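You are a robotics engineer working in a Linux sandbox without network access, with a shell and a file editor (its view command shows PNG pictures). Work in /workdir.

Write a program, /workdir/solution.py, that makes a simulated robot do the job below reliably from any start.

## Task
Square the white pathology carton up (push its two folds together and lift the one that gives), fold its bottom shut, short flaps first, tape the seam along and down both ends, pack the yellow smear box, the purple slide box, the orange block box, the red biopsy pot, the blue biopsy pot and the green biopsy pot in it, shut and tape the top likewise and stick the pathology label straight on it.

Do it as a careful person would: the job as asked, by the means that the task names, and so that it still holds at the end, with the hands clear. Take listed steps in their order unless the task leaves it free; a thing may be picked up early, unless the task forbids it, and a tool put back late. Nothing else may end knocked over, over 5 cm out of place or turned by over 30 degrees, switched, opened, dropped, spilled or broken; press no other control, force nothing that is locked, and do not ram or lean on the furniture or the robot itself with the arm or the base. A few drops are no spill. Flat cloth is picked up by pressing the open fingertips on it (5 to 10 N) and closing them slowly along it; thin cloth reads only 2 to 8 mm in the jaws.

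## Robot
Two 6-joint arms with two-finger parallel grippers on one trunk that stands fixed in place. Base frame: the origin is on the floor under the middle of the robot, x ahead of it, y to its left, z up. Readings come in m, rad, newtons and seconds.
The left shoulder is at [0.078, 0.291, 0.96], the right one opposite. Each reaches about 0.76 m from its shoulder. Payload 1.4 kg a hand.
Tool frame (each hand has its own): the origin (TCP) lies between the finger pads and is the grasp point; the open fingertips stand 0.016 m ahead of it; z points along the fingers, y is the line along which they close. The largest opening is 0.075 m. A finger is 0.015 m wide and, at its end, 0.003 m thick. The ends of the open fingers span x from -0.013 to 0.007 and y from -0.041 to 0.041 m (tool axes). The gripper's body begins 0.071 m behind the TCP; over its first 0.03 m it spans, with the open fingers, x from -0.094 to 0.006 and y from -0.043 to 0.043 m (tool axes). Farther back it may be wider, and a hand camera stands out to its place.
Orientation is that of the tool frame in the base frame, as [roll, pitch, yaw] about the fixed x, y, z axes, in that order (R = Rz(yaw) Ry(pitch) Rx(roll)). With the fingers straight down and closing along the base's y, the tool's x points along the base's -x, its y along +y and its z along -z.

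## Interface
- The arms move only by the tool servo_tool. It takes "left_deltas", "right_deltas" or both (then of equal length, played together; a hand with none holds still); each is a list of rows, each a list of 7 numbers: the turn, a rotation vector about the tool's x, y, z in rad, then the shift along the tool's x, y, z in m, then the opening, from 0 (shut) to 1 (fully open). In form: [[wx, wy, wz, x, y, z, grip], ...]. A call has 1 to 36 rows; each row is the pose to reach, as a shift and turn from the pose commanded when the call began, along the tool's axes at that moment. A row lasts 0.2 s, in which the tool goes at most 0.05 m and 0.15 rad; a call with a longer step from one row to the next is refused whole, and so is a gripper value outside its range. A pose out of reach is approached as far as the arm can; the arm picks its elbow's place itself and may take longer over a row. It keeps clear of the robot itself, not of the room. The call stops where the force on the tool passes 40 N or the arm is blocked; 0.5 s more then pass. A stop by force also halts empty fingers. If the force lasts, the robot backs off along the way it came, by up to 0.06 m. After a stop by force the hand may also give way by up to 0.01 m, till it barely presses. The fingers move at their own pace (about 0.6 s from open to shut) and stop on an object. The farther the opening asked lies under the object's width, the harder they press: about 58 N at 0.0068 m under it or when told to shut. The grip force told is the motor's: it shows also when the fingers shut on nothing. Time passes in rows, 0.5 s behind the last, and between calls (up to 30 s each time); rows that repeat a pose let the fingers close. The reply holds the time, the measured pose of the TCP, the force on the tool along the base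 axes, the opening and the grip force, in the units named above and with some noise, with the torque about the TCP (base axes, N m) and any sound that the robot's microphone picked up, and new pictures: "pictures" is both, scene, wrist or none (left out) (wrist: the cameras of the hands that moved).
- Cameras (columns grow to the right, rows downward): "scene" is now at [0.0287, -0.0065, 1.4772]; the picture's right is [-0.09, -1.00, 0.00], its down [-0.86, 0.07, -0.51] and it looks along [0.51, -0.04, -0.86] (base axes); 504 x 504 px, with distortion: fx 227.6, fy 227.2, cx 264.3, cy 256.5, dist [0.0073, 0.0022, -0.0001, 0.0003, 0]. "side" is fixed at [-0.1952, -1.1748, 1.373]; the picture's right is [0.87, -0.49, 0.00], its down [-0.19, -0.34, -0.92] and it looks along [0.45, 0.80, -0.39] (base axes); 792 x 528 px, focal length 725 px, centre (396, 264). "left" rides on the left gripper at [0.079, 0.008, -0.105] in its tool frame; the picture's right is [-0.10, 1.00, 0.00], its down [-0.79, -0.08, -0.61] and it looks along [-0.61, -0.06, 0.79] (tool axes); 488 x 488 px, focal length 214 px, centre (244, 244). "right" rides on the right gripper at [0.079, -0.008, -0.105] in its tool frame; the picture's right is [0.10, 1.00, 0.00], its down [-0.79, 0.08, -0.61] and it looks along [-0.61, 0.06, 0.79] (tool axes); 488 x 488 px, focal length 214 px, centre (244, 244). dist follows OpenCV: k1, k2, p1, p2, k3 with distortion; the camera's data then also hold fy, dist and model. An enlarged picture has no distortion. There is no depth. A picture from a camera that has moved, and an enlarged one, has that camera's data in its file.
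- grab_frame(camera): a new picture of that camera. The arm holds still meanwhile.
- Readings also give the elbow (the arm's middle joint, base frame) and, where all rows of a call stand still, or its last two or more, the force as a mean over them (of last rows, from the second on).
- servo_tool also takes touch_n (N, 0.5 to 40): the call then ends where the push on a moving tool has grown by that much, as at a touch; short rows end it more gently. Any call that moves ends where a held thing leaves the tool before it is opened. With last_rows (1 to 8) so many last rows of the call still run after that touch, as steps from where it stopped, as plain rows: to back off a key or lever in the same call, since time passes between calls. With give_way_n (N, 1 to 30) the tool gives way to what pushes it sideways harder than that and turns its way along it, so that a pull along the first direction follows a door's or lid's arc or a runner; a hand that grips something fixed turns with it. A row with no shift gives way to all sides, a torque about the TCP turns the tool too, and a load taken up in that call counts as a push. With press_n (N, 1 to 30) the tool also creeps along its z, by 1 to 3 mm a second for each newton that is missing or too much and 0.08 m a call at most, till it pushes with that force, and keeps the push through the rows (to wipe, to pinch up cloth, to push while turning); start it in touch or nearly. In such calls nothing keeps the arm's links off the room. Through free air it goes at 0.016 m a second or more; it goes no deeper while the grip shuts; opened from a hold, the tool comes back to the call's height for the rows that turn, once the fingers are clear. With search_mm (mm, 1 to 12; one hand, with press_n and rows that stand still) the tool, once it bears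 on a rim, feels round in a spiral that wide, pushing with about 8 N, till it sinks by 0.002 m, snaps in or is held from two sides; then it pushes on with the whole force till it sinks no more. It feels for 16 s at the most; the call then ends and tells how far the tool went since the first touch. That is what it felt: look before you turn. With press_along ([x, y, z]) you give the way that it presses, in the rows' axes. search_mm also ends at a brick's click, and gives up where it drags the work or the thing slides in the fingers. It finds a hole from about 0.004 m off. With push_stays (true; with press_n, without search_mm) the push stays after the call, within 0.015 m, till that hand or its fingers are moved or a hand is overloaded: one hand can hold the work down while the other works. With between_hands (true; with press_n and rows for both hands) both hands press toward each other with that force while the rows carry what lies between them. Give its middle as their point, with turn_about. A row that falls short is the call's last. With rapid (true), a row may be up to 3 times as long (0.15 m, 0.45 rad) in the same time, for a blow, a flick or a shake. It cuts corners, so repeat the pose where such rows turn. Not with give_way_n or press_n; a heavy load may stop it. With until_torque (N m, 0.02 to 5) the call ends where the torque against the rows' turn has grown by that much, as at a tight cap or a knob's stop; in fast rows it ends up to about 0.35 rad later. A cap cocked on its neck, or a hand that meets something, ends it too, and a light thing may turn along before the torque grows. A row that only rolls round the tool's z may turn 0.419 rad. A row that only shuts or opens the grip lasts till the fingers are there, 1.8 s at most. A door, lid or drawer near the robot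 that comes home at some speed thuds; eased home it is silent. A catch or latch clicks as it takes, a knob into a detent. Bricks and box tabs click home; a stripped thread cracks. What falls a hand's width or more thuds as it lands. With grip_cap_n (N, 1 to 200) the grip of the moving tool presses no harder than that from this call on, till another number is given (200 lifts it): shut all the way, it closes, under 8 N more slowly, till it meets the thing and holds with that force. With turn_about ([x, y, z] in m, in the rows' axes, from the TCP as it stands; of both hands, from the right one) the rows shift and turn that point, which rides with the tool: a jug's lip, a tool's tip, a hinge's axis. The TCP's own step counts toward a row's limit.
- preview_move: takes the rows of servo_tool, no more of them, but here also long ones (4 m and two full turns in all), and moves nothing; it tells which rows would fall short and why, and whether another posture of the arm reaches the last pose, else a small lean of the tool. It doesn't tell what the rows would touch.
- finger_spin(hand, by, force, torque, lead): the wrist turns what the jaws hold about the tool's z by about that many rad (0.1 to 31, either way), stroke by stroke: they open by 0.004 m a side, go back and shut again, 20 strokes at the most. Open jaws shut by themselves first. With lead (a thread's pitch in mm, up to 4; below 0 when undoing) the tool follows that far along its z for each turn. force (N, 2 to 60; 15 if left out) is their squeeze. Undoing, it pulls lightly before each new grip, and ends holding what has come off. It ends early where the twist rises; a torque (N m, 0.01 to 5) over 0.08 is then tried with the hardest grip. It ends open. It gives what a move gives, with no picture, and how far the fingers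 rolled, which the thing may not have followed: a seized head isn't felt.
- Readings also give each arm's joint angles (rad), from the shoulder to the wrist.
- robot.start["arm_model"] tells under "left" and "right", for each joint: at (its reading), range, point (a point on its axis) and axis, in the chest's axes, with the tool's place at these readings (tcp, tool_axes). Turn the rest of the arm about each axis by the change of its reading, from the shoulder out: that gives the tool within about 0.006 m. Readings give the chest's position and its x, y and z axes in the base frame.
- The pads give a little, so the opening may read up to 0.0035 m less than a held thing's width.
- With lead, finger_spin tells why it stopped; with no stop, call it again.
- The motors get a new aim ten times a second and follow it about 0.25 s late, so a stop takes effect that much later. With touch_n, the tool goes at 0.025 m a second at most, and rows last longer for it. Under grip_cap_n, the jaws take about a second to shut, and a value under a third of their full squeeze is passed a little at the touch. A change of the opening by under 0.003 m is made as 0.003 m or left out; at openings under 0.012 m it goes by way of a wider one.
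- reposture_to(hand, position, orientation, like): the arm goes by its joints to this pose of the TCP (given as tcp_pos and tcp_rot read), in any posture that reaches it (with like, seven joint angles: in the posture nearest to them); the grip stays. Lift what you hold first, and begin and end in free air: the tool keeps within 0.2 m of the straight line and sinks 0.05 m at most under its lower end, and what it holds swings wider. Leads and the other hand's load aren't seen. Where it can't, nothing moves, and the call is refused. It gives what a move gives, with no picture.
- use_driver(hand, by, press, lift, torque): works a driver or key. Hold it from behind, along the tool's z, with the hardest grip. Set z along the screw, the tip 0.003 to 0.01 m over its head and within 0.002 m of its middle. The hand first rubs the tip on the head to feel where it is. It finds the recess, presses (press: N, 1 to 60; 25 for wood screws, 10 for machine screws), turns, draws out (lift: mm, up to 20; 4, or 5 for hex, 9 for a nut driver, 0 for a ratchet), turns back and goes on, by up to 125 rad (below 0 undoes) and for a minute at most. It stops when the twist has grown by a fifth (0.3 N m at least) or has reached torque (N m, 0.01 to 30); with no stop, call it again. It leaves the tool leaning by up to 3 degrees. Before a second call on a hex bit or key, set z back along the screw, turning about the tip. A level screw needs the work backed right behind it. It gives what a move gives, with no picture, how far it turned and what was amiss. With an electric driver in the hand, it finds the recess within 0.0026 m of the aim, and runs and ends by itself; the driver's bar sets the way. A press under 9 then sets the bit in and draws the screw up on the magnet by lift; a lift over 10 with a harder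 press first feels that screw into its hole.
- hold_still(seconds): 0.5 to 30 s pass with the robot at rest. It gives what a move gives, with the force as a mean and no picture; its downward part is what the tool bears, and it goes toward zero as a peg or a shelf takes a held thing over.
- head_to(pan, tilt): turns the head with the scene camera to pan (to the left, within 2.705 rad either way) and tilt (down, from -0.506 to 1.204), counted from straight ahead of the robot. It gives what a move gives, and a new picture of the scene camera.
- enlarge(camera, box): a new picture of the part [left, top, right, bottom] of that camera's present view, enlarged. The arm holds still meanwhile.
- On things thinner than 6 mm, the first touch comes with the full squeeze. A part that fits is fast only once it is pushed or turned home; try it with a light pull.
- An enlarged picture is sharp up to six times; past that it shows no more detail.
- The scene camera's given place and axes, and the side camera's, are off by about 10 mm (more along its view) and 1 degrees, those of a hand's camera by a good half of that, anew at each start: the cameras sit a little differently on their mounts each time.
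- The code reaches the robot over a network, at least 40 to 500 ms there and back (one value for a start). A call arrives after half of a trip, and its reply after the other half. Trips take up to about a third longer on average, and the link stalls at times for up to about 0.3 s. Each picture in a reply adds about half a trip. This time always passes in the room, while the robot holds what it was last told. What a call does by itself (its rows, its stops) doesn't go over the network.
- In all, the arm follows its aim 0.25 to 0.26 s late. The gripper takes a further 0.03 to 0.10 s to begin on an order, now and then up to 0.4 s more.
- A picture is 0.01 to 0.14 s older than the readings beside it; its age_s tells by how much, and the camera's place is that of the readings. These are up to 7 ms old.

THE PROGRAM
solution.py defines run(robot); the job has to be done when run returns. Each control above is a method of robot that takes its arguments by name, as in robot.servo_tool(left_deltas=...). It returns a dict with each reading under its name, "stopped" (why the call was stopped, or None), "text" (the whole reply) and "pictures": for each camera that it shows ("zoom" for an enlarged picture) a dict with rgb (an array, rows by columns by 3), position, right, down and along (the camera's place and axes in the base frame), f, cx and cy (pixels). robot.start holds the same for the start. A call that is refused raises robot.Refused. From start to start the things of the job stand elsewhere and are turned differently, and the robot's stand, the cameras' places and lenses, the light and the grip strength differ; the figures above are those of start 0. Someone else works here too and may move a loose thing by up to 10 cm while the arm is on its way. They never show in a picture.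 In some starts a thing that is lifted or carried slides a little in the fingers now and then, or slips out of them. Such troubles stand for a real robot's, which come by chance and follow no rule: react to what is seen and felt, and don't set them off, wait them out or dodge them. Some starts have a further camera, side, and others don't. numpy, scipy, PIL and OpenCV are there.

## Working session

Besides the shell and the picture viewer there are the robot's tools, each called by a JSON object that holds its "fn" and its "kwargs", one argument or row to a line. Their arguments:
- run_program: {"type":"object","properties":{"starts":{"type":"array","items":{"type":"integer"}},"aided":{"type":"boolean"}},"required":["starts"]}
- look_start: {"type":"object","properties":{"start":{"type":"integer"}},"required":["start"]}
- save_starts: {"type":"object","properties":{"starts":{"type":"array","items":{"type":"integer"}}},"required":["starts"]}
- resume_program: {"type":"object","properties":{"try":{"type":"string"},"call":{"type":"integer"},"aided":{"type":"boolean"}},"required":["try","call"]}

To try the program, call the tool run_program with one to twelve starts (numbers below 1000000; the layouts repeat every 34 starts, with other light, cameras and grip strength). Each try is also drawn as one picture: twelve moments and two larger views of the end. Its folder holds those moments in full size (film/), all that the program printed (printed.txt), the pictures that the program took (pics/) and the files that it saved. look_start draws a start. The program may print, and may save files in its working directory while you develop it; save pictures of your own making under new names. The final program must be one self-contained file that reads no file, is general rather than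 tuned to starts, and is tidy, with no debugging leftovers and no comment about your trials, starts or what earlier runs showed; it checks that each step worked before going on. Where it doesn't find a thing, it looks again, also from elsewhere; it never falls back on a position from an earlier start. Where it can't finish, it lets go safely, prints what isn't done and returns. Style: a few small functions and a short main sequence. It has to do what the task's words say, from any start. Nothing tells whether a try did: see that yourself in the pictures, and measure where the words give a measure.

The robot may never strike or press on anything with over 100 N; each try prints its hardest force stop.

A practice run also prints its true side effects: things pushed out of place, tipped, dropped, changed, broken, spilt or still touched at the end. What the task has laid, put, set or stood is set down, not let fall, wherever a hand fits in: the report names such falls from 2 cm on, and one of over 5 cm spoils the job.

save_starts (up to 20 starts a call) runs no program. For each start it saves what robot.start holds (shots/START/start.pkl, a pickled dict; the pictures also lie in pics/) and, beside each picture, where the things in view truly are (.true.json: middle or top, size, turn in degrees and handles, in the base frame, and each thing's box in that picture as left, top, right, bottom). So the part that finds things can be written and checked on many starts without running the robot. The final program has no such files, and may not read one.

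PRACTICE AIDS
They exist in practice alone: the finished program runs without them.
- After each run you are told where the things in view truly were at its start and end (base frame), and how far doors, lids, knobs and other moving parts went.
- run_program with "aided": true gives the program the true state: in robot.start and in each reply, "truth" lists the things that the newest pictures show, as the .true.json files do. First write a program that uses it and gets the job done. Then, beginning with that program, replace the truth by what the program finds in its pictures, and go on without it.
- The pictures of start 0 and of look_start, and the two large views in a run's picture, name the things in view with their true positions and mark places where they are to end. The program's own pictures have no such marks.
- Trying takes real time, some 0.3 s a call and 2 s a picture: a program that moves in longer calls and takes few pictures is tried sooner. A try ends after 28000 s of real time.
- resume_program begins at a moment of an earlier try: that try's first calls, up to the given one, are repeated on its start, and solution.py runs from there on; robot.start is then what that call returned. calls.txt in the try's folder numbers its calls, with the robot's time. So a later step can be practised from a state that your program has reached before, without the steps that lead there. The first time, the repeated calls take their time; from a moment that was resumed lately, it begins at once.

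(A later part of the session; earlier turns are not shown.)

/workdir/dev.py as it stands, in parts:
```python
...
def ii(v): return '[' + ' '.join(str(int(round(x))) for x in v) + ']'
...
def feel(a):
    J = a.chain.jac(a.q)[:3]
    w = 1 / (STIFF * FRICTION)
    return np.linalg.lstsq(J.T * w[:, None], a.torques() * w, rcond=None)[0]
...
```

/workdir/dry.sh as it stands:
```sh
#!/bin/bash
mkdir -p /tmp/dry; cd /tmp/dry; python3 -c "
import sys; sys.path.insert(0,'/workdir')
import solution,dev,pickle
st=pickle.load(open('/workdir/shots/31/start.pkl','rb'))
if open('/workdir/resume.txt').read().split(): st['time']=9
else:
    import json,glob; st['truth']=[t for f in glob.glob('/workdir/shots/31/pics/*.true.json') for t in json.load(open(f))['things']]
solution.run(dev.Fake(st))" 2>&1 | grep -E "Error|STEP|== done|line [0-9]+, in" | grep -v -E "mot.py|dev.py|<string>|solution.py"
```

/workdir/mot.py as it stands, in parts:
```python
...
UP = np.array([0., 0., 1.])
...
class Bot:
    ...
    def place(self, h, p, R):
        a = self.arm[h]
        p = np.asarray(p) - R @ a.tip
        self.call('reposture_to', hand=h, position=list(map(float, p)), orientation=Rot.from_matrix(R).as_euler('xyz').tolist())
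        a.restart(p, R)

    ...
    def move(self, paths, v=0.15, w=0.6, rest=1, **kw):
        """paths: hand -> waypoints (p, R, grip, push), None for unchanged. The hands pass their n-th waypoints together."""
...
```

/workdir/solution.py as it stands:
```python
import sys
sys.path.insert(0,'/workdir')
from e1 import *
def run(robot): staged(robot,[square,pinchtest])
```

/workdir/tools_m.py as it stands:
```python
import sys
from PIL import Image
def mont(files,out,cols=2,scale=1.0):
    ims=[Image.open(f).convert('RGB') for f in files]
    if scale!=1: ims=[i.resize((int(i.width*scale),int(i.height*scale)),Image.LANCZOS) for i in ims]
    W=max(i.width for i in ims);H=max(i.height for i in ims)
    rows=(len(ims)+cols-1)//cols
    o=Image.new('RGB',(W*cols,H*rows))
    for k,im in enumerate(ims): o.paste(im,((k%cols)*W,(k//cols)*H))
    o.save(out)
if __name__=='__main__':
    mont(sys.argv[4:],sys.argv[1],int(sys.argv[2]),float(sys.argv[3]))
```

{"fn": "run_program", "kwargs": {
  "starts": [65],
  "aided": true
}}

```text
start 65: the program crashed; ended at 65 s after 35 calls; force stops 0; side effects: none; picture: runs/029_start65/film.png
truly, at the start (base frame, m): white pathology carton middle [0.418, -0.034, 0.742], turned -77.0 degrees; yellow smear box middle [0.347, 0.215, 0.755], turned 24.0 degrees; white pathology carton inside top [0.375, -0.044, 0.818], turned -77.0 degrees; purple slide box middle [0.283, 0.373, 0.759], turned 25.0 degrees; orange block box middle [0.315, 0.294, 0.761], turned 18.0 degrees; red biopsy pot middle [0.371, 0.408, 0.765], turned 22.0 degrees; blue biopsy pot middle [0.403, 0.33, 0.765], turned 22.0 degrees; green biopsy pot middle [0.435, 0.251, 0.765], turned 22.0 degrees; pathology label middle [0.34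, -0.571, 0.815], turned -72.0 degrees; white pathology carton left bottom flap middle [0.328, -0.019, 0.748], turned to 0.0 degrees (shut 90.0, open 0.0); white pathology carton front bottom flap middle [0.332, -0.054, 0.742], turned to 0.0 degrees (shut 90.0, open 0.0); white pathology carton left wall middle [0.41, 0.0, 0.748], turned to 2.0 degrees (shut 90.0, open 0.0); white pathology carton back bottom flap middle [0.366, -0.2, 0.751], turned to 0.0 degrees (shut 90.0, open 0.0); specimen tray middle [0.352, 0.309, 0.746], turned 22.0 degrees; white pathology carton right bottom flap middle [0.378, -0.233, 0.744], turned to -0.0 degrees (shut 90.0, open 0.0); white pathology carton left top flap middle [0.493, 0.02, 0.748], turned to 0.0 degrees (shut 90.0, open 0.0)
truly, at the end (base frame, m): white pathology carton middle [0.434, -0.034, 0.742], turned -82.0 degrees; yellow smear box middle [0.347, 0.215, 0.755], turned 24.0 degrees; white pathology carton inside top [0.39, -0.04, 0.818], turned -82.0 degrees; purple slide box middle [0.283, 0.373, 0.759], turned 25.0 degrees; orange block box middle [0.315, 0.294, 0.761], turned 18.0 degrees; red biopsy pot middle [0.371, 0.408, 0.765], turned 22.0 degrees; blue biopsy pot middle [0.403, 0.33, 0.765], turned 22.0 degrees; green biopsy pot middle [0.435, 0.251, 0.765], turned 22.0 degrees; pathology label middle [0.34, -0.571, 0.815], turned -72.0 degrees; white pathology carton right wall middle [0.451, -0.152, 0.818], turned to 84.6 degrees (shut 90.0, open 0.0); white pathology carton left wall middle [0.419, 0.07, 0.819], turned to 84.6 degrees (shut 90.0, open 0.0); white pathology carton left bottom flap middle [0.335, 0.058, 0.819], turned to 0.0 degrees (shut 90.0, open 0.0); white pathology carton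 right bottom flap middle [0.367, -0.164, 0.818], turned to -0.0 degrees (shut 90.0, open 0.0); white pathology carton right top flap middle [0.535, -0.14, 0.818], turned to -0.0 degrees (shut 90.0, open 0.0); white pathology carton left top flap middle [0.503, 0.082, 0.819], turned to 0.0 degrees (shut 90.0, open 0.0); white pathology carton back wall middle [0.436, -0.048, 0.895], turned to 95.4 degrees (shut 90.0, open 0.0)
truly, parts that move: white pathology carton left bottom flap turns from 90 (shut) to 0 (open) degrees: 0 at the start, 0 to 0 on the way, 0 at the end; white pathology carton front bottom flap turns from 90 (shut) to 0 (open) degrees: 0 at the start, 0 to 0 on the way, 0 at the end; white pathology carton left wall turns from 90 (shut) to 0 (open) degrees: 2 at the start, 2 to 135 on the way, 84.6 at the end; white pathology carton back bottom flap turns from 90 (shut) to 0 (open) degrees: 0 at the start, 0 to 0 on the way, 0 at the end; white pathology carton right bottom flap turns from 90 (shut) to 0 (open) degrees: -0 at the start, -0 to -0 on the way, -0 at the end; white pathology carton left top flap turns from 90 (shut) to 0 (open) degrees: 0 at the start, 0 to 0 on the way, 0 at the end; white pathology carton back wall turns from 90 (shut) to 0 (open) degrees: 178 at the start, 45 to 178 on the way, 95.4 at the end; white pathology carton right top flap turns from 90 (shut) to 0 (open) degrees: -0 at the start, -0 to -0 on the way, -0 at the end
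140 135.0 84.5
== done square call 26 t 49.4
58 | l [415 75 856] e[3 -1 8] r[0 -2 0] F[2 -10 -1] | r [461 -140 864] e[6 4 16] r[0 -4 1] F[-4 8 -1] 
bw=87 lbf=0 ltf=0 lw=93 rbf=-0 rtf=-0 rw=93 [0.433, -0.038, 0.742] 0 [[0.415, 0.076, 0.819], [0.451, -0.145, 0.819], [0.432, -0.031, 0.895]]
Traceback (most recent call last):
  File "solution.py", line 4, in run
    def run(robot): staged(robot,[square,pinchtest])
                    ~~~~~~^^^^^^^^^^^^^^^^^^^^^^^^^^
  File "/workdir/dev.py", line 70, in staged
    f(b, d, S)
    ~^^^^^^^^^
  File "/workdir/e1.py", line 104, in pinchtest
    go([poses(c,0.02,0)]); b.settle(); go([poses(c,0,0),poses(c,0,10)],v=0.03)
    ~~^^^^^^^^^^^^^^^^^^^
  File "/workdir/e1.py", line 97, in go
    def go(ps,**k): b.move({h:[p[h] for p in ps] for h in HANDS},**k)
                    ~~~~~~^^^^^^^^^^^^^^^^^^^^^^^^^^^^^^^^^^^^^^^^^^^
  File "/workdir/mot.py", line 128, in move
    rows[h].append(a.aim(now[0] + step * t - R @ a.tip, R, grip, now[3] + more * t))
                   ~~~~~^^^^^^^^^^^^^^^^^^^^^^^^^^^^^^^^^^^^^^^^^^^^^^^^^^^^^^^^^^^
  File "/workdir/mot.py", line 44, in aim
    raise ValueError(f'{self.name} cannot reach {np.round(p, 3)} {np.round(q, 2)} {miss:.3f}')
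ValueError: right cannot reach [ 0.456 -0.179  0.823] [-0.07  0.65  2.06  0.28  0.29 -2.06] 0.039
```

```bash
cd /workdir; cat >> e1.py <<'E'
def fric(b,d,S):
    L,Rr=b.arm['left'],b.arm['right']
    b.place('right',[0.35,-0.3,1.0],Ry(-15)@DOWN); b.place('left',[0.35,0.3,1.0],Ry(-15)@DOWN)
    for a in (L,Rr): a.tip=np.array([0,0,0.016])
    pl=np.array([0.40,0.05,0.752]); y=np.array([0,1.,0])
    b.move({'left':[(pl+0.05*UP,Rx(-30)@DOWN,0),(pl,),(None,None,None,-14*UP)]})
    p=np.array([0.44,-0.2,0.7525])
    for name,t,g in [('-x',5,1),('-x',20,1),('-x',27,1),('-x',34,1),('-x',42,1),('+x',-20,1),('+x',-35,1)]:
        R=Rx(-t)@Rz(-90)@DOWN
        b.move({'right':[(p+0.02*UP,R,g),(p,)]}); b.move({'right':[(None,None,None,-6*UP)]})
        out=[]
        for s in (1,-1):
            b.move({'right':[(p+s*0.04*np.array([1,0,0]),)]},v=0.04); out.append(ii(feel(Rr)*10)+ii((Rr.at-Rr.goal)*1000))
        print(name,t,np.round(R[2,0],2),out); b.move({'right':[(Rr.at,None,None,0*UP),(p+0.02*UP,)]})
E
sed -i 's/\[square,pinchtest\]/[fric]/' solution.py; ./dry.sh
```

```text
  File "/workdir/e1.py", line 122, in fric
    raise ValueError(f'{self.name} cannot reach {np.round(p, 3)} {np.round(q, 2)} {miss:.3f}')
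ValueError: right cannot reach [ 0.416 -0.191  0.766] [0.44 0.79 1.64 0.99 2.1  2.06] 0.005
```

```bash
cd /workdir; sed -i 's/R=Rx(-t)@Rz(-90)@DOWN/R=Rx(-t)@Rz(90)@DOWN/' e1.py; ./dry.sh
```

```text
== done fric call 38 t 0.0
```

{"fn": "run_program", "kwargs": {
  "starts": [31],
  "aided": true
}}

```text
start 31: the program ran to its end; ended at 82 s after 38 calls; force stops 0; side effects: lab carton left is still touched; picture: runs/030_start31/film.png
truly, at the start (base frame, m): white pathology carton middle [0.418, -0.034, 0.742], turned -77.0 degrees; yellow smear box middle [0.347, 0.215, 0.755], turned 24.0 degrees; white pathology carton inside top [0.375, -0.044, 0.818], turned -77.0 degrees; purple slide box middle [0.283, 0.373, 0.759], turned 25.0 degrees; orange block box middle [0.315, 0.294, 0.761], turned 18.0 degrees; red biopsy pot middle [0.371, 0.408, 0.765], turned 22.0 degrees; blue biopsy pot middle [0.403, 0.33, 0.765], turned 22.0 degrees; green biopsy pot middle [0.435, 0.251, 0.765], turned 22.0 degrees; pathology label middle [0.34, -0.571, 0.815], turned -72.0 degrees; specimen tray middle [0.352, 0.309, 0.746], turned 22.0 degrees; white pathology carton left bottom flap middle [0.328, -0.019, 0.748], turned to 0.0 degrees (shut 90.0, open 0.0); white pathology carton front bottom flap middle [0.332, -0.054, 0.742], turned to 0.0 degrees (shut 90.0, open 0.0); white pathology carton left wall middle [0.41, 0.0, 0.748], turned to 2.0 degrees (shut 90.0, open 0.0); white pathology carton back bottom flap middle [0.366, -0.2, 0.751], turned to 0.0 degrees (shut 90.0, open 0.0); white pathology carton back wall middle [0.453, -0.18, 0.751], turned to 178.0 degrees (shut 90.0, open 0.0); white pathology carton left top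 flap middle [0.493, 0.02, 0.748], turned to 0.0 degrees (shut 90.0, open 0.0)
truly, at the end (base frame, m): white pathology carton middle [0.379, -0.052, 0.742], turned -100.0 degrees; yellow smear box middle [0.347, 0.215, 0.755], turned 24.0 degrees; white pathology carton inside top [0.335, -0.044, 0.818], turned -100.0 degrees; purple slide box middle [0.283, 0.373, 0.759], turned 25.0 degrees; orange block box middle [0.315, 0.294, 0.761], turned 18.0 degrees; red biopsy pot middle [0.371, 0.408, 0.765], turned 22.0 degrees; blue biopsy pot middle [0.403, 0.33, 0.765], turned 22.0 degrees; green biopsy pot middle [0.435, 0.251, 0.765], turned 22.0 degrees; pathology label middle [0.34, -0.571, 0.815], turned -72.0 degrees; white pathology carton back top flap middle [0.44, -0.215, 0.751], turned to 0.5 degrees (shut 90.0, open 0.0); white pathology carton right top flap middle [0.431, -0.249, 0.744], turned to -0.1 degrees (shut 90.0, open 0.0); white pathology carton left wall middle [0.385, -0.017, 0.748], turned to 2.0 degrees (shut 90.0, open 0.0); white pathology carton back wall middle [0.353, -0.199, 0.751], turned to 178.0 degrees (shut 90.0, open 0.0); white pathology carton left bottom flap middle [0.301, -0.002, 0.748], turned to 0.0 degrees (shut 90.0, open 0.0); white pathology carton left top flap middle [0.469, -0.032, 0.748], turned to 0.2 degrees (shut 90.0, open 0.0); white pathology carton front bottom flap middle [0.291, -0.036, 0.742], turned to 0.0 degrees (shut 90.0, open 0.0)
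truly, parts that move: white pathology carton left bottom flap turns from 90 (shut) to 0 (open) degrees: 0 at the start, 0 to 0 on the way, 0 at the end; white pathology carton front bottom flap turns from 90 (shut) to 0 (open) degrees: 0 at the start, 0 to 0 on the way, 0 at the end; white pathology carton left wall turns from 90 (shut) to 0 (open) degrees: 2 at the start, 2 to 2 on the way, 2 at the end; white pathology carton back bottom flap turns from 90 (shut) to 0 (open) degrees: 0 at the start, 0 to 0.5 on the way, 0.5 at the end; white pathology carton back wall turns from 90 (shut) to 0 (open) degrees: 178 at the start, 178 to 178 on the way, 178 at the end; white pathology carton left top flap turns from 90 (shut) to 0 (open) degrees: 0 at the start, 0 to 0.2 on the way, 0.2 at the end; white pathology carton right top flap turns from 90 (shut) to 0 (open) degrees: -0 at the start, -0.1 to -0 on the way, -0.1 at the end; white pathology carton back top flap turns from 90 (shut) to 0 (open) degrees: 0 at the start, 0 to 0.5 on the way, 0.5 at the end
-x 5 0.09 ['[34 -15 -110][-26 -2 6]', '[-34 12 -48][27 2 6]']
-x 20 0.34 ['[30 -31 -113][-20 3 8]', '[-31 4 -68][27 7 9]']
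-x 27 0.45 ['[33 -29 -111][-16 3 9]', '[-29 -2 -80][25 7 10]']
-x 34 0.56 ['[33 -34 -107][-15 5 9]', '[-33 -7 -83][27 9 11]']
-x 42 0.67 ['[24 -44 -96][-5 14 10]', '[-30 -21 -81][25 15 12]']
+x -20 -0.34 ['[26 -6 -91][-23 2 3]', '[-18 -4 -52][20 4 3]']
+x -35 -0.57 ['[23 2 -95][-22 3 2]', '[-13 -11 -63][10 5 1]']
== done fric call 38 t 81.5
```

```bash
cd /workdir && ls
```

```text
__pycache__
cnt
dev.py
dry.sh
e1.py
kin.py
mot.py
off.py
pics
rect.py
resume.txt
runs
sheet.sh
sheetn.sh
shots
solution.py
start0
tools_m.py
v
```

```bash
cd /workdir && cat kin.py mot.py dev.py dry.sh off.py
```

```text
import numpy as np
from scipy.spatial.transform import Rotation as Rot

def rotv(v):
    v = np.asarray(v, float)
    a = np.linalg.norm(v)
    if a < 1e-12:
        return np.eye(3)
    x, y, z = v / a
    K = np.array([[0, -z, y], [z, 0, -x], [-y, x, 0]])
    return np.eye(3) + np.sin(a) * K + (1 - np.cos(a)) * K @ K

def logR(R):
    return Rot.from_matrix(R).as_rotvec()

def Rx(d): return rotv([np.radians(d), 0, 0])
def Ry(d): return rotv([0, np.radians(d), 0])
def Rz(d): return rotv([0, 0, np.radians(d)])
def unit(v):
    v = np.asarray(v, float)
    return v / np.linalg.norm(v)
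DOWN = np.diag([-1., 1., -1.])
def frame(z, x):
    z = unit(z); x = np.asarray(x, float); x = unit(x - z * (x @ z))
    return np.column_stack([x, np.cross(z, x), z])

class Chain:
    USED = [0, 1, 3, 4, 5, 6]
    def __init__(self, model, chest):
        u = self.USED
        self.at = np.array(model['at'])[u]
        self.lo, self.hi = np.array(model['range'])[u].T
        self.pts = np.array(model['point'])[u] + chest
        self.axes = np.array([unit(a) for a in np.array(model['axis'])[u]])
        self.tcp = np.array(model['tcp']) + chest
        self.tool = Rot.from_matrix(np.array(model['tool_axes']).T).as_matrix()
    def links(self, q):
        R, t = np.eye(3), np.zeros(3)
        pts, axes = [], []
        for p, a, d in zip(self.pts, self.axes, q - self.at):
            pts.append(R @ p + t); axes.append(R @ a)
            Q = rotv(a * d)
            t = t + R @ (p - Q @ p)
            R = R @ Q
        return R @ self.tcp + t, R @ self.tool, np.array(pts), np.array(axes)
    def fk(self, q):
        return self.links(q)[:2]
    def jac(self, q):
        p, R, pts, axes = self.links(q)
        return np.vstack([np.cross(axes, p - pts).T, axes.T])
    def ik(self, p, R, q=None, n=60):
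        if q is None:
            d = p - self.pts[0]
            q = np.array([np.arctan2(d[1], d[0]) * self.axes[0][2], 0.3, 1.6, 0.8, 1.57, 0.])
        q = np.array(q, float)
        for _ in range(n):
            p0, R0, pts, axes = self.links(q)
            e = np.r_[p - p0, 0.2 * logR(R @ R0.T)]
            if np.linalg.norm(e) < 1e-5:
                break
            J = np.vstack([np.cross(axes, p0 - pts).T, 0.2 * axes.T])
            dq = J.T @ np.linalg.solve(J @ J.T + 1e-4 * np.eye(6), e)
            q = np.clip(q + dq * min(1, 0.4 / np.abs(dq).max()), self.lo, self.hi)
        return q, np.linalg.norm(e)
    def margin(self, q):
        return np.minimum(q - self.lo, self.hi - q).min()
from kin import *

HANDS = ('left', 'right')
STIFF = np.array([80., 80., 80., 10., 10., 10.])
FRICTION = np.array([0.0055, 0.016, 0.017, 0.021, 0.02, 0.019])
UP = np.array([0., 0., 1.])

class Arm:
    """One arm: the wanted pose (p, R) and push, and the command that makes the soft joints reach it."""
    def __init__(self, name, start):
        self.name = name
        self.chain = Chain(start['arm_model'][name], np.array(start['chest position']))
        self.grip = 1.0
        self.load = (0.0, np.zeros(3))
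        self.tip = np.zeros(3)
        self.lead = {1: FRICTION.copy(), -1: -FRICTION}
        self.read(start)
        self.restart(self.pos, self.rot)

    def read(self, reply):
        n = self.name
        self.pos = np.array(reply[n + '_tcp_pos'])
        self.rot = Rot.from_euler('xyz', reply[n + '_tcp_rot']).as_matrix()
        self.q = self.chain.ik(self.pos, self.rot, np.array(reply[n + '_joint angles'])[Chain.USED], 5)[0]
        self.force = np.array(reply[n + '_force'])
        self.width = reply[n + '_gripper_width']

    def restart(self, p, R):
        self.p, self.R = np.array(p, float), R
        self.cp, self.cR = self.p, R
        self.qd = self.qc = self.chain.ik(self.p, R, self.q)[0]
        self.push = np.zeros(3)
        self.way = np.zeros(6)
        self.bend = np.zeros(6)

    def command(self):
        lead = np.where(self.way > 0, self.lead[1], np.where(self.way < 0, self.lead[-1], 0))
        self.qc = np.clip(self.qd + lead + self.bend, self.chain.lo + 0.01, self.chain.hi - 0.01)
        return (*self.chain.fk(self.qc), self.grip)

    def aim(self, p, R, grip, push):
        q, miss = self.chain.ik(p, R, self.qd)
        if miss > 0.004:
            raise ValueError(f'{self.name} cannot reach {np.round(p, 3)} {np.round(q, 2)} {miss:.3f}')
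        self.way = np.where(np.abs(q - self.qd) > 3e-4, np.sign(q - self.qd), self.way)
        self.p, self.R, self.grip, self.push, self.qd = p, R, grip, push, q
        weight = self.load[0] * UP
        self.bend = self.chain.jac(q).T @ np.r_[push + weight, np.cross(R @ self.load[1], weight) + np.cross(R @ self.tip, push)] / STIFF
        return self.command()

    def learn(self, gain=1.0):
        """Take what is left of the error into the joints' leads, and aim each joint at its goal anew."""
        e = self.qd - self.q
        for j in range(6):
            if self.way[j]:
                lead = self.lead[int(self.way[j])]
                lead[j] = np.clip(lead[j] + gain * e[j], *(self.way[j] * FRICTION[j] + np.array([-0.06, 0.06])))
        self.way = np.where(np.abs(e) > 0.15 * FRICTION, np.sign(e), self.way)
        return self.command()

    @property
    def at(self):
        return self.pos + self.rot @ self.tip

    @property
    def goal(self):
        return self.p + self.R @ self.tip

    def error(self):
        return np.linalg.norm(self.at - self.goal) + 0.1 * np.linalg.norm(logR(self.rot @ self.R.T))

    def torques(self):
        return STIFF * (self.qc - self.q - (self.qc - self.qd - self.bend))

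class Bot:
    def __init__(self, robot):
        self.robot = robot
        self.arm = {h: Arm(h, robot.start) for h in HANDS}
        self.last = robot.start
        self.n = 0

    def call(self, name, **kw):
        reply = getattr(self.robot, name)(**kw)
        self.n += 1
        if 'left_tcp_pos' in reply:
            for a in self.arm.values():
                a.read(reply)
            self.last = reply
        return reply

    def place(self, h, p, R):
        a = self.arm[h]
        p = np.asarray(p) - R @ a.tip
        self.call('reposture_to', hand=h, position=list(map(float, p)), orientation=Rot.from_matrix(R).as_euler('xyz').tolist())
        a.restart(p, R)

    def play(self, rows, **kw):
        for i in range(0, max(map(len, rows.values())), 36):
            args = {}
            for h, r in rows.items():
                a = self.arm[h]
                args[h + '_deltas'] = [[*map(float, logR(a.cR.T @ R)), *map(float, a.cR.T @ (p - a.cp)), float(g)] for p, R, g in r[i:i + 36]]
                a.cp, a.cR = r[i:i + 36][-1][:2]
            reply = self.call('servo_tool', rapid=True, **args, **kw)
            if reply['stopped']:
                for h in rows:
                    self.arm[h].restart(self.arm[h].pos, self.arm[h].rot)
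                break
        return reply

    def move(self, paths, v=0.15, w=0.6, rest=1, **kw):
        """paths: hand -> waypoints (p, R, grip, push), None for unchanged. The hands pass their n-th waypoints together."""
        rows = {h: [] for h in paths}
        for k in range(max(map(len, paths.values()))):
            legs, n = {}, 1
            for h, way in paths.items():
                a = self.arm[h]
                now = (a.p + a.R @ a.tip, a.R, a.grip, a.push)
                goal = [c if x is None else x for c, x in zip(now, tuple(way[min(k, len(way) - 1)]) + (None,) * 3)]
                step, turn, more = np.asarray(goal[0]) - now[0], logR(a.R.T @ goal[1]), np.asarray(goal[3]) - a.push
                legs[h] = now, step, turn, goal[2], more
                n = max(n, np.linalg.norm(step) / (0.2 * v), np.linalg.norm(turn) / (0.2 * w), np.linalg.norm(more) / 2)
            n = int(np.ceil(n - 1e-6))
            for h, (now, step, turn, grip, more) in legs.items():
                a = self.arm[h]
                for t in np.arange(1, n + 1) / n:
                    R = now[1] @ rotv(turn * t)
                    rows[h].append(a.aim(now[0] + step * t - R @ a.tip, R, grip, now[3] + more * t))
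        return self.play({h: r + r[-1:] * rest for h, r in rows.items()}, **kw)

    def go(self, h, p=None, R=None, g=None, push=None, **kw):
        return self.move({h: [(p, R, g, push)]}, **kw)

    def settle(self, hands=HANDS, tol=0.002, tries=2):
        for _ in range(tries):
            off = [h for h in hands if self.arm[h].error() > tol]
            if not off:
                break
            self.play({h: [self.arm[h].learn()] * 2 for h in off})
import os, pickle, time, json
from PIL import Image
from mot import *
np.set_printoptions(precision=3, suppress=True, linewidth=200)
def project(pic, P):
    d = np.atleast_2d(P) - pic['position']
    x, y, z = d @ pic['right'], d @ pic['down'], d @ pic['along']
    return np.c_[pic['cx'] + pic['f'] * x / z, pic['cy'] + pic.get('fy', pic['f']) * y / z]
def ii(v): return '[' + ' '.join(str(int(round(x))) for x in v) + ']'
class Dev:
    def __init__(self, b):
        self.b = b; self.n = 0; self.cams = {}
        for c, p in b.robot.start['pictures'].items(): self.cams[c] = p
        self.T = {}
        self.upd(b.robot.start)
    def upd(self, r):
        for t in r.get('truth', []) or []:
            self.T[t['name'].replace('white pathology carton', 'C')] = t
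        self.fresh = [t['name'].replace('white pathology carton', 'C') for t in r.get('truth', []) or []]
    def peek(self, name, P=(0.45, 0, 0.85), size=0.5, cam=None):
        cam = cam or getattr(self, 'cam', 'side')
        if cam not in self.cams:
            self.cams[cam] = self.b.call('grab_frame', camera=cam)['pictures'][cam]
        pic = self.cams[cam]
        P = np.array(P, float)
        u, v = project(pic, P)[0]
        H, W = pic['rgb'].shape[:2]
        h = min(size / 2 * pic['f'] / ((P - pic['position']) @ pic['along']), W / 2 - 1); hv = h * H / W
        u = np.clip(u, h, W - h); v = np.clip(v, hv, H - hv)
        r = self.b.call('enlarge', camera=cam, box=[int(u - h), int(v - hv), int(u + h), int(v + hv)])
        self.upd(r)
        self.save(name, r['pictures']['zoom'])
        return r
    def save(self, name, pic):
        Image.fromarray(pic['rgb']).save(f'p{self.n:02d}_{name}.png')
        pickle.dump(pic, open(f'p{self.n:02d}_{name}.pkl', 'wb')); self.n += 1
    def grab(self, name, cam):
        r = self.b.call('grab_frame', camera=cam); self.upd(r); self.cams[cam] = r['pictures'][cam]
        self.save(name, r['pictures'][cam]); return r
    def angles(self):
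        return ' '.join(f"{''.join(w[0] for w in k.split()[1:])}={self.T[k]['now']:.0f}" for k in sorted(self.fresh) if 'now' in self.T[k])
    def st(self, tag, hands=HANDS):
        s = tag
        for h in hands:
            a = self.b.arm[h]
            s += f" | {h[0]} {ii(a.at * 1000)} e{ii((a.at - a.goal) * 1000)} r{ii(np.degrees(logR(a.rot @ a.R.T)))} F{ii(feel(a))}"
        print(s, self.b.last['stopped'] or '')

def feel(a):
    J = a.chain.jac(a.q)[:3]
    w = 1 / (STIFF * FRICTION)
    return np.linalg.lstsq(J.T * w[:, None], a.torques() * w, rcond=None)[0]
def counter():
    import fcntl
    with open('/workdir/cnt', 'r+') as f:
        k = int(f.read()); f.seek(0); f.write(str(k + 1)); f.truncate()
    return k

def staged(robot, stages):
    """resume.txt: 'runs/NNN_startS stage' (or empty); then stages after that one run."""
    words = open('/workdir/resume.txt').read().split()
    if words and 'arm_model' not in robot.start or words and robot.start['time'] > 0.5:
        b, d, S = pickle.load(open(f'/workdir/{words[0]}/ck_{words[1]}.pkl', 'rb')); b.robot = robot; d.n = 0
        stages = stages[[f.__name__ for f in stages].index(words[1]) + 1:]
    else:
        b = Bot(robot); d = Dev(b); S = {}
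    if isinstance(robot, Fake): robot.b = b
    for f in stages:
        f(b, d, S)
        b.robot = None; pickle.dump((b, d, S), open(f'ck_{f.__name__}.pkl', 'wb')); b.robot = robot
        print('== done', f.__name__, 'call', b.n, 't', b.last['time'])
def cosd(a): return np.cos(np.radians(a))
def sind(a): return np.sin(np.radians(a))

class Fake:
    """offline stand-in: goes exactly where told; catches reach errors before a real run"""
    def __init__(self, start): self.start = start; self.b = None
    def __getattr__(self, name):
        def f(**kw):
            b = self.b; r = dict(b.last); r['stopped'] = None; r['truth'] = []; r['text'] = ''
            if name == 'servo_tool':
                for h in HANDS:
                    rows = np.array(kw.get(h + '_deltas', [[0] * 7]), float)
                    st = np.diff(np.vstack([np.zeros(7), rows]), axis=0)
                    if np.linalg.norm(st[:, 3:6], axis=1).max() > 0.15 or np.linalg.norm(st[:, :3], axis=1).max() > 0.45: print('STEP too long', h)
            for h, a in b.arm.items():
                p, R, q = a.p, a.R, a.qd
                if name == 'reposture_to' and kw['hand'] == h:
                    p, R = np.array(kw['position']), Rot.from_euler('xyz', kw['orientation']).as_matrix(); q = a.chain.ik(p, R)[0]
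                r[h + '_tcp_pos'] = p; r[h + '_tcp_rot'] = Rot.from_matrix(R).as_euler('xyz'); r[h + '_joint angles'] = np.insert(q, 2, 0)
            pic = pickle.load(open('/workdir/shots/31/start.pkl', 'rb'))['pictures']['side']
            r['pictures'] = {k: pic for k in ('zoom', 'side', 'scene', 'left', 'right')}
            return r
        return f
#!/bin/bash
mkdir -p /tmp/dry; cd /tmp/dry; python3 -c "
import sys; sys.path.insert(0,'/workdir')
import solution,dev,pickle
st=pickle.load(open('/workdir/shots/31/start.pkl','rb'))
if open('/workdir/resume.txt').read().split(): st['time']=9
else:
    import json,glob; st['truth']=[t for f in glob.glob('/workdir/shots/31/pics/*.true.json') for t in json.load(open(f))['things']]
solution.run(dev.Fake(st))" 2>&1 | grep -E "Error|STEP|== done|line [0-9]+, in" | grep -v -E "mot.py|dev.py|<string>|solution.py"
import pickle
from dev import *
st=pickle.load(open('/workdir/shots/31/start.pkl','rb'))
CH={h:Chain(st['arm_model'][h],np.array(st['chest position'])) for h in HANDS}
def reach(h,p,R,q=None):
    best=None
    for q0 in ([q] if q is not None else [])+[None]+[np.array([0,0.3,1.6,0.5,1.57+a,r]) for a in (-0.8,0.8) for r in (-1.5,1.5)]:
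        qq,e=CH[h].ik(np.array(p,float),R,q0,40)
        if e<1e-3: return qq,CH[h].margin(qq)
        if best is None or e<best[1]: best=(qq,e)
    return best[0],-best[1]*5
```

```bash
cd /workdir && cat e1.py; cat sheet.sh; cat rect.py
```

```text
from dev import *
def wall(d):
    for k,f in (('C left wall',1),('C right wall',1),('C back wall',-1)):
        if k in d.fresh: return d.T[k]['now'] if f>0 else 180-d.T[k]['now']
def square(b,d,S):
    if 'side' not in d.cams: b.call('head_to',pan=0,tilt=1.0); d.cam='scene'
    L,Rr=b.arm['left'],b.arm['right']
    tl,tr=38,16
    b.place('right',[0.35,-0.3,1.0],Ry(-15)@DOWN); b.place('left',[0.35,0.3,1.0],Ry(-15)@DOWN)
    t=d.T['C inside']; yaw=t['yaw']; M=Rz(yaw); X,Y,Z=M.T
    c=np.array(t['top']); c[2]=0.74; c+=0.045*Y
    RL=Rz(yaw+90)@Rx(-tl)@DOWN; RR=Rz(yaw+90)@Rx(tr)@DOWN
    L.tip=np.array([-0.003,-0.003,0.016]); Rr.tip=np.array([-0.003,-0.0375,0.016])
    pl=c-0.120*X+0.003*Z; pr=c+0.268*X
    b.move({'left':[(pl+0.12*Z,RL,0),(pl+0.02*Z,)],'right':[(pr+0.12*Z,RR,1),(pr+0.02*Z,)]})
    b.settle()
    b.move({'left':[(pl,),(None,None,None,-3*Z)],'right':[(pr,),(None,None,None,-3*Z)]},v=0.03)
    pl[2]=L.at[2]; pr[2]=Rr.at[2]+0.008
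    b.move({'right':[(pr,None,None,0*Z)]},v=0.03); b.settle(['right'],tol=0.0007,tries=3)
    b.move({'left':[(pl+0.008*X,)],'right':[(pr-0.018*X,)]},v=0.01)
    b.move({'left':[(None,None,None,4*X-2*Z)],'right':[(None,None,None,-4*X)]},v=0.03)
    pr=Rr.at.copy()
    def ang(tag):
        d.peek(tag,c+0.07*X+0.08*Z,0.6); return wall(d)
    for F in range(8,33,4):
        up=min(0.025,(F-4)*0.003)
        b.move({'left':[(None,None,None,F*X+(F*up/0.37-2)*Z)],'right':[(pr+up*Z,None,None,-F*X-F*up/0.37*Z)]},v=0.03)
        if F>12 and ang('a')>5: break
    def fold(th): return pr+0.15*((cosd(th)-1)*X+sind(th)*Z)-0.012*Z
    b.move({'left':[(None,None,None,4*X-3*Z)],'right':[(fold(20),None,None,-4*X)]},v=0.03)
    b.move({'left':[(None,None,None,2*X-3*Z)],'right':[(fold(th),None,None,-2*X-(th>60)*2*Z) for th in range(20,86,5)]},v=0.06)
    b.move({'right':[(None,None,None,-1*X-6*Z)]})
    b.move({'left':[(None,None,None,0*X),(L.goal-0.03*X+0.04*Z,),(L.goal-0.1*X+0.12*Z,)]})
    for th1 in (140,):
        b.move({'right':[(fold(th),None,None,-1*X-5*Z) for th in range(90,th1+1,5)]},v=0.06); a=ang('c')
        b.move({'right':[(fold(th),None,None,-3*Z) for th in range(th1,84,-5)]},v=0.08)
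        b.move({'right':[(fold(85)+0.005*Z,None,None,0*Z),(fold(75)+0.012*Z,)]},v=0.05,rest=5); a2=ang('r'); print(th1,a,a2)
        if a2>87: break
        b.move({'right':[(fold(75),),(fold(85),None,None,-1*X-5*Z)]},v=0.05)
    b.move({'right':[(fold(85)+0.05*Z+0.05*X,)]})
    t=d.T['C']; S['M']=Rz(t['yaw']); S['c']=np.array(t['centre'])+0.076*UP
def turn(b,d,S,M,c,M1,c1,psi0=50,psi1=-30,gam=58,F=6):
    """M: X axis (to the right), Y forward, Z up; c: pinch centre"""
    def poses(M,c,psi,gap,push,gam=gam):
        X,Y,Z=M.T; e=sind(psi)*Y-cosd(psi)*Z
        return {h:(c+s*(0.112+gap)*X,frame(cosd(gam)*e-sind(gam)*s*X,s*X),1,-s*push*X) for h,s in (('left',-1),('right',1))}
    def go(ps,**k): b.move({h:[p[h] for p in ps] for h in HANDS},**k)
    for h in HANDS: b.arm[h].tip=np.array([-0.013,0,0.016])
    go([poses(M,c+0.1*UP,psi0,0.05,0,40),poses(M,c,psi0,0.02,0)]); b.settle(); d.st('near')
    go([poses(M,c,psi0,0,0),poses(M,c,psi0,0,F)],v=0.03); d.st('squeeze'); d.peek('sq',c,0.7)
    path=[]
    w=logR(M1@M.T)
    for t in np.linspace(0,1,10):
        al=90*t; p=c+(c1-c)*t; p[2]=0.74+0.1265*sind(al)+0.078*cosd(al)+0.025
        path.append(poses(rotv(w*t)@M,p,psi0+(psi1-psi0)*t,0,F))
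    go(path,v=0.08,w=0.4); d.st('turned'); d.peek('tu',c1,0.7)
    go([poses(M1,c1,psi1,0,F)],v=0.04); d.st('set')
    go([poses(M1,c1,psi1,0,0),poses(M1,c1,psi1,0.04,0)],v=0.05)
    go([poses(M1,c1+0.03*UP,0,0.06,0),poses(M1,c1+0.12*UP,30,0.08,0,40)]); d.peek('up',c1,0.7)
    print(d.angles(),d.T['C'],d.T['C inside'])
def stand(b,d,S):
    S['c1']=np.array([0.42,0,0.74+0.1265])
    turn(b,d,S,S['M'],S['c'],Rz(-90),S['c1'])

def pinchtest(b,d,S):
    M,c=S['M'],S['c']+0.03*UP; X,Y,Z=M.T
    for h in HANDS: b.arm[h].tip=np.array([0,0,0.016])
    def go(ps,**k): b.move({h:[p[h] for p in ps] for h in HANDS},**k)
    for name,psi,gam,roll,g in [('camin',20,50,1,1),('camin',30,68,1,1),('roll0 shut',30,68,0,0),('roll0 shut',20,50,0,0)]:
        def poses(c,gap,push):
            e=sind(psi)*Y-cosd(psi)*Z; n=-cosd(psi)*Y-sind(psi)*Z
            return {h:(c+s*(0.112+gap)*X,frame(cosd(gam)*e-sind(gam)*s*X,-s*X if roll else n),g,-s*push*X) for h,s in (('left',-1),('right',1))}
        go([poses(c+0.06*UP,0.04,0),poses(c,0.02,0)]); b.settle(); go([poses(c,0,0),poses(c,0,10)],v=0.03)
        go([poses(c+0.02*UP,0,10)],v=0.02); d.st(f'{name} {gam}'); d.peek('sq',c,0.5); print(d.angles(),d.T['C']['centre'],d.T['C']['tilt'])
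        go([poses(c,0,10),poses(c,0,0),poses(c,0.03,0),poses(c+0.06*UP,0.04,0)],v=0.05)
def fric(b,d,S):
    L,Rr=b.arm['left'],b.arm['right']
    b.place('right',[0.35,-0.3,1.0],Ry(-15)@DOWN); b.place('left',[0.35,0.3,1.0],Ry(-15)@DOWN)
    for a in (L,Rr): a.tip=np.array([0,0,0.016])
    pl=np.array([0.40,0.03,0.752]); y=np.array([0,1.,0])
    b.move({'left':[(pl+0.05*UP,Rx(-20)@DOWN,0),(pl,),(None,None,None,-14*UP)]})
    p=np.array([0.43,-0.2,0.7525])
    for name,R,g in [('vert shut',DOWN,0),('vert open',DOWN,1),('+x side down',Ry(-30)@DOWN,1),('-x side down',Rz(-60)@Ry(25)@DOWN,1),('outer face',Rx(30)@DOWN,0)]:
        b.move({'right':[(p+0.03*UP,R,g),(p,)]}); b.move({'right':[(None,None,None,-10*UP)]})
        out=[]
        for s in (1,-1):
            b.move({'right':[(p+s*0.05*y,)]},v=0.03); out.append(ii(feel(Rr)*10)+ii((Rr.at-Rr.goal)*1000))
        print(name,out); b.move({'right':[(Rr.at,None,None,0*UP),(p+0.03*UP,)]})
    d.peek('e',p,0.5); print(d.T['C'])
    b.move({'left':[(None,None,None,0*UP),(pl+0.1*UP+0.1*y,)]})
    p=np.array([0.42,-0.1,0.7525])
    b.move({'right':[(p+0.03*UP,DOWN,1),(p,)]}); b.move({'right':[(None,None,None,-8*UP)]}); b.move({'right':[(p+0.05*y,)]},v=0.03); d.st('drag',['right'])
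    d.peek('e',p,0.5); print(d.T['C'])
def pinchtest(b,d,S):
    M,c=S['M'],S['c']; X,Y,Z=M.T
    for h in HANDS: b.arm[h].tip=np.array([0,0,0.016])
    def go(ps,**k): b.move({h:[p[h] for p in ps] for h in HANDS},**k)
    psi=50
    for gam in (58,66):
        def poses(c,gap,push,gam=gam):
            e=sind(psi)*Y-cosd(psi)*Z
            return {h:(c+s*(0.112+gap)*X,frame(cosd(gam)*e-sind(gam)*s*X,s*X),1,-s*push*X) for h,s in (('left',-1),('right',1))}
        if gam==58: go([poses(c+0.1*UP,0.05,0,40)])
        go([poses(c,0.02,0)]); b.settle(); go([poses(c,0,0),poses(c,0,10)],v=0.03)
        d.peek('sq',c-0.11*X,0.25)
        go([poses(c+0.03*UP,0,10)],v=0.15,rest=0); d.st(f'{gam}')
        for k in range(1,2):
            r=d.peek('sq',c-0.11*X if k==0 else c,0.25 if k==0 else 0.5); print(d.angles(),d.T['C']['centre'],d.T['C']['tilt'],[d.T[k]['centre'] for k in d.fresh if 'wall' in k])
        go([poses(c,0,10),poses(c,0,0),poses(c,0.02,0)],v=0.05); psi=45
def fric(b,d,S):
    L,Rr=b.arm['left'],b.arm['right']
    b.place('right',[0.35,-0.3,1.0],Ry(-15)@DOWN); b.place('left',[0.35,0.3,1.0],Ry(-15)@DOWN)
    for a in (L,Rr): a.tip=np.array([0,0,0.016])
    pl=np.array([0.40,0.05,0.752]); y=np.array([0,1.,0])
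    b.move({'left':[(pl+0.05*UP,Rx(-30)@DOWN,0),(pl,),(None,None,None,-14*UP)]})
    p=np.array([0.44,-0.2,0.7525])
    for name,t,g in [('-x',5,1),('-x',20,1),('-x',27,1),('-x',34,1),('-x',42,1),('+x',-20,1),('+x',-35,1)]:
        R=Rx(-t)@Rz(90)@DOWN
        b.move({'right':[(p+0.02*UP,R,g),(p,)]}); b.move({'right':[(None,None,None,-6*UP)]})
        out=[]
        for s in (1,-1):
            b.move({'right':[(p+s*0.04*np.array([1,0,0]),)]},v=0.04); out.append(ii(feel(Rr)*10)+ii((Rr.at-Rr.goal)*1000))
        print(name,t,np.round(R[2,0],2),out); b.move({'right':[(Rr.at,None,None,0*UP),(p+0.02*UP,)]})
#!/bin/bash
rm -f /workdir/v/a.png
# sheet.sh [glob] [cols] [scale]: montage of newest run's p*.png
d=$(ls -d /workdir/runs/* | sort -V | tail -1); cd $d; python3 /workdir/tools_m.py /workdir/v/a.png ${2:-3} ${3:-0.66} $(ls ${1:-p*}.png); echo $d; ls ${1:-p*}.png | tr '\n' ' '
import pickle,sys,cv2
from dev import *
def rect(pic,O,A,B,na,nb,res):
    u,v=np.meshgrid(np.arange(na)*res,np.arange(nb)*res)
    P=np.asarray(O)+u[...,None]*A+v[...,None]*B
    uv=project(pic,P.reshape(-1,3)).reshape(nb,na,2).astype(np.float32)
    return cv2.remap(pic['rgb'],uv[...,0]-0.5,uv[...,1]-0.5,cv2.INTER_CUBIC)
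```

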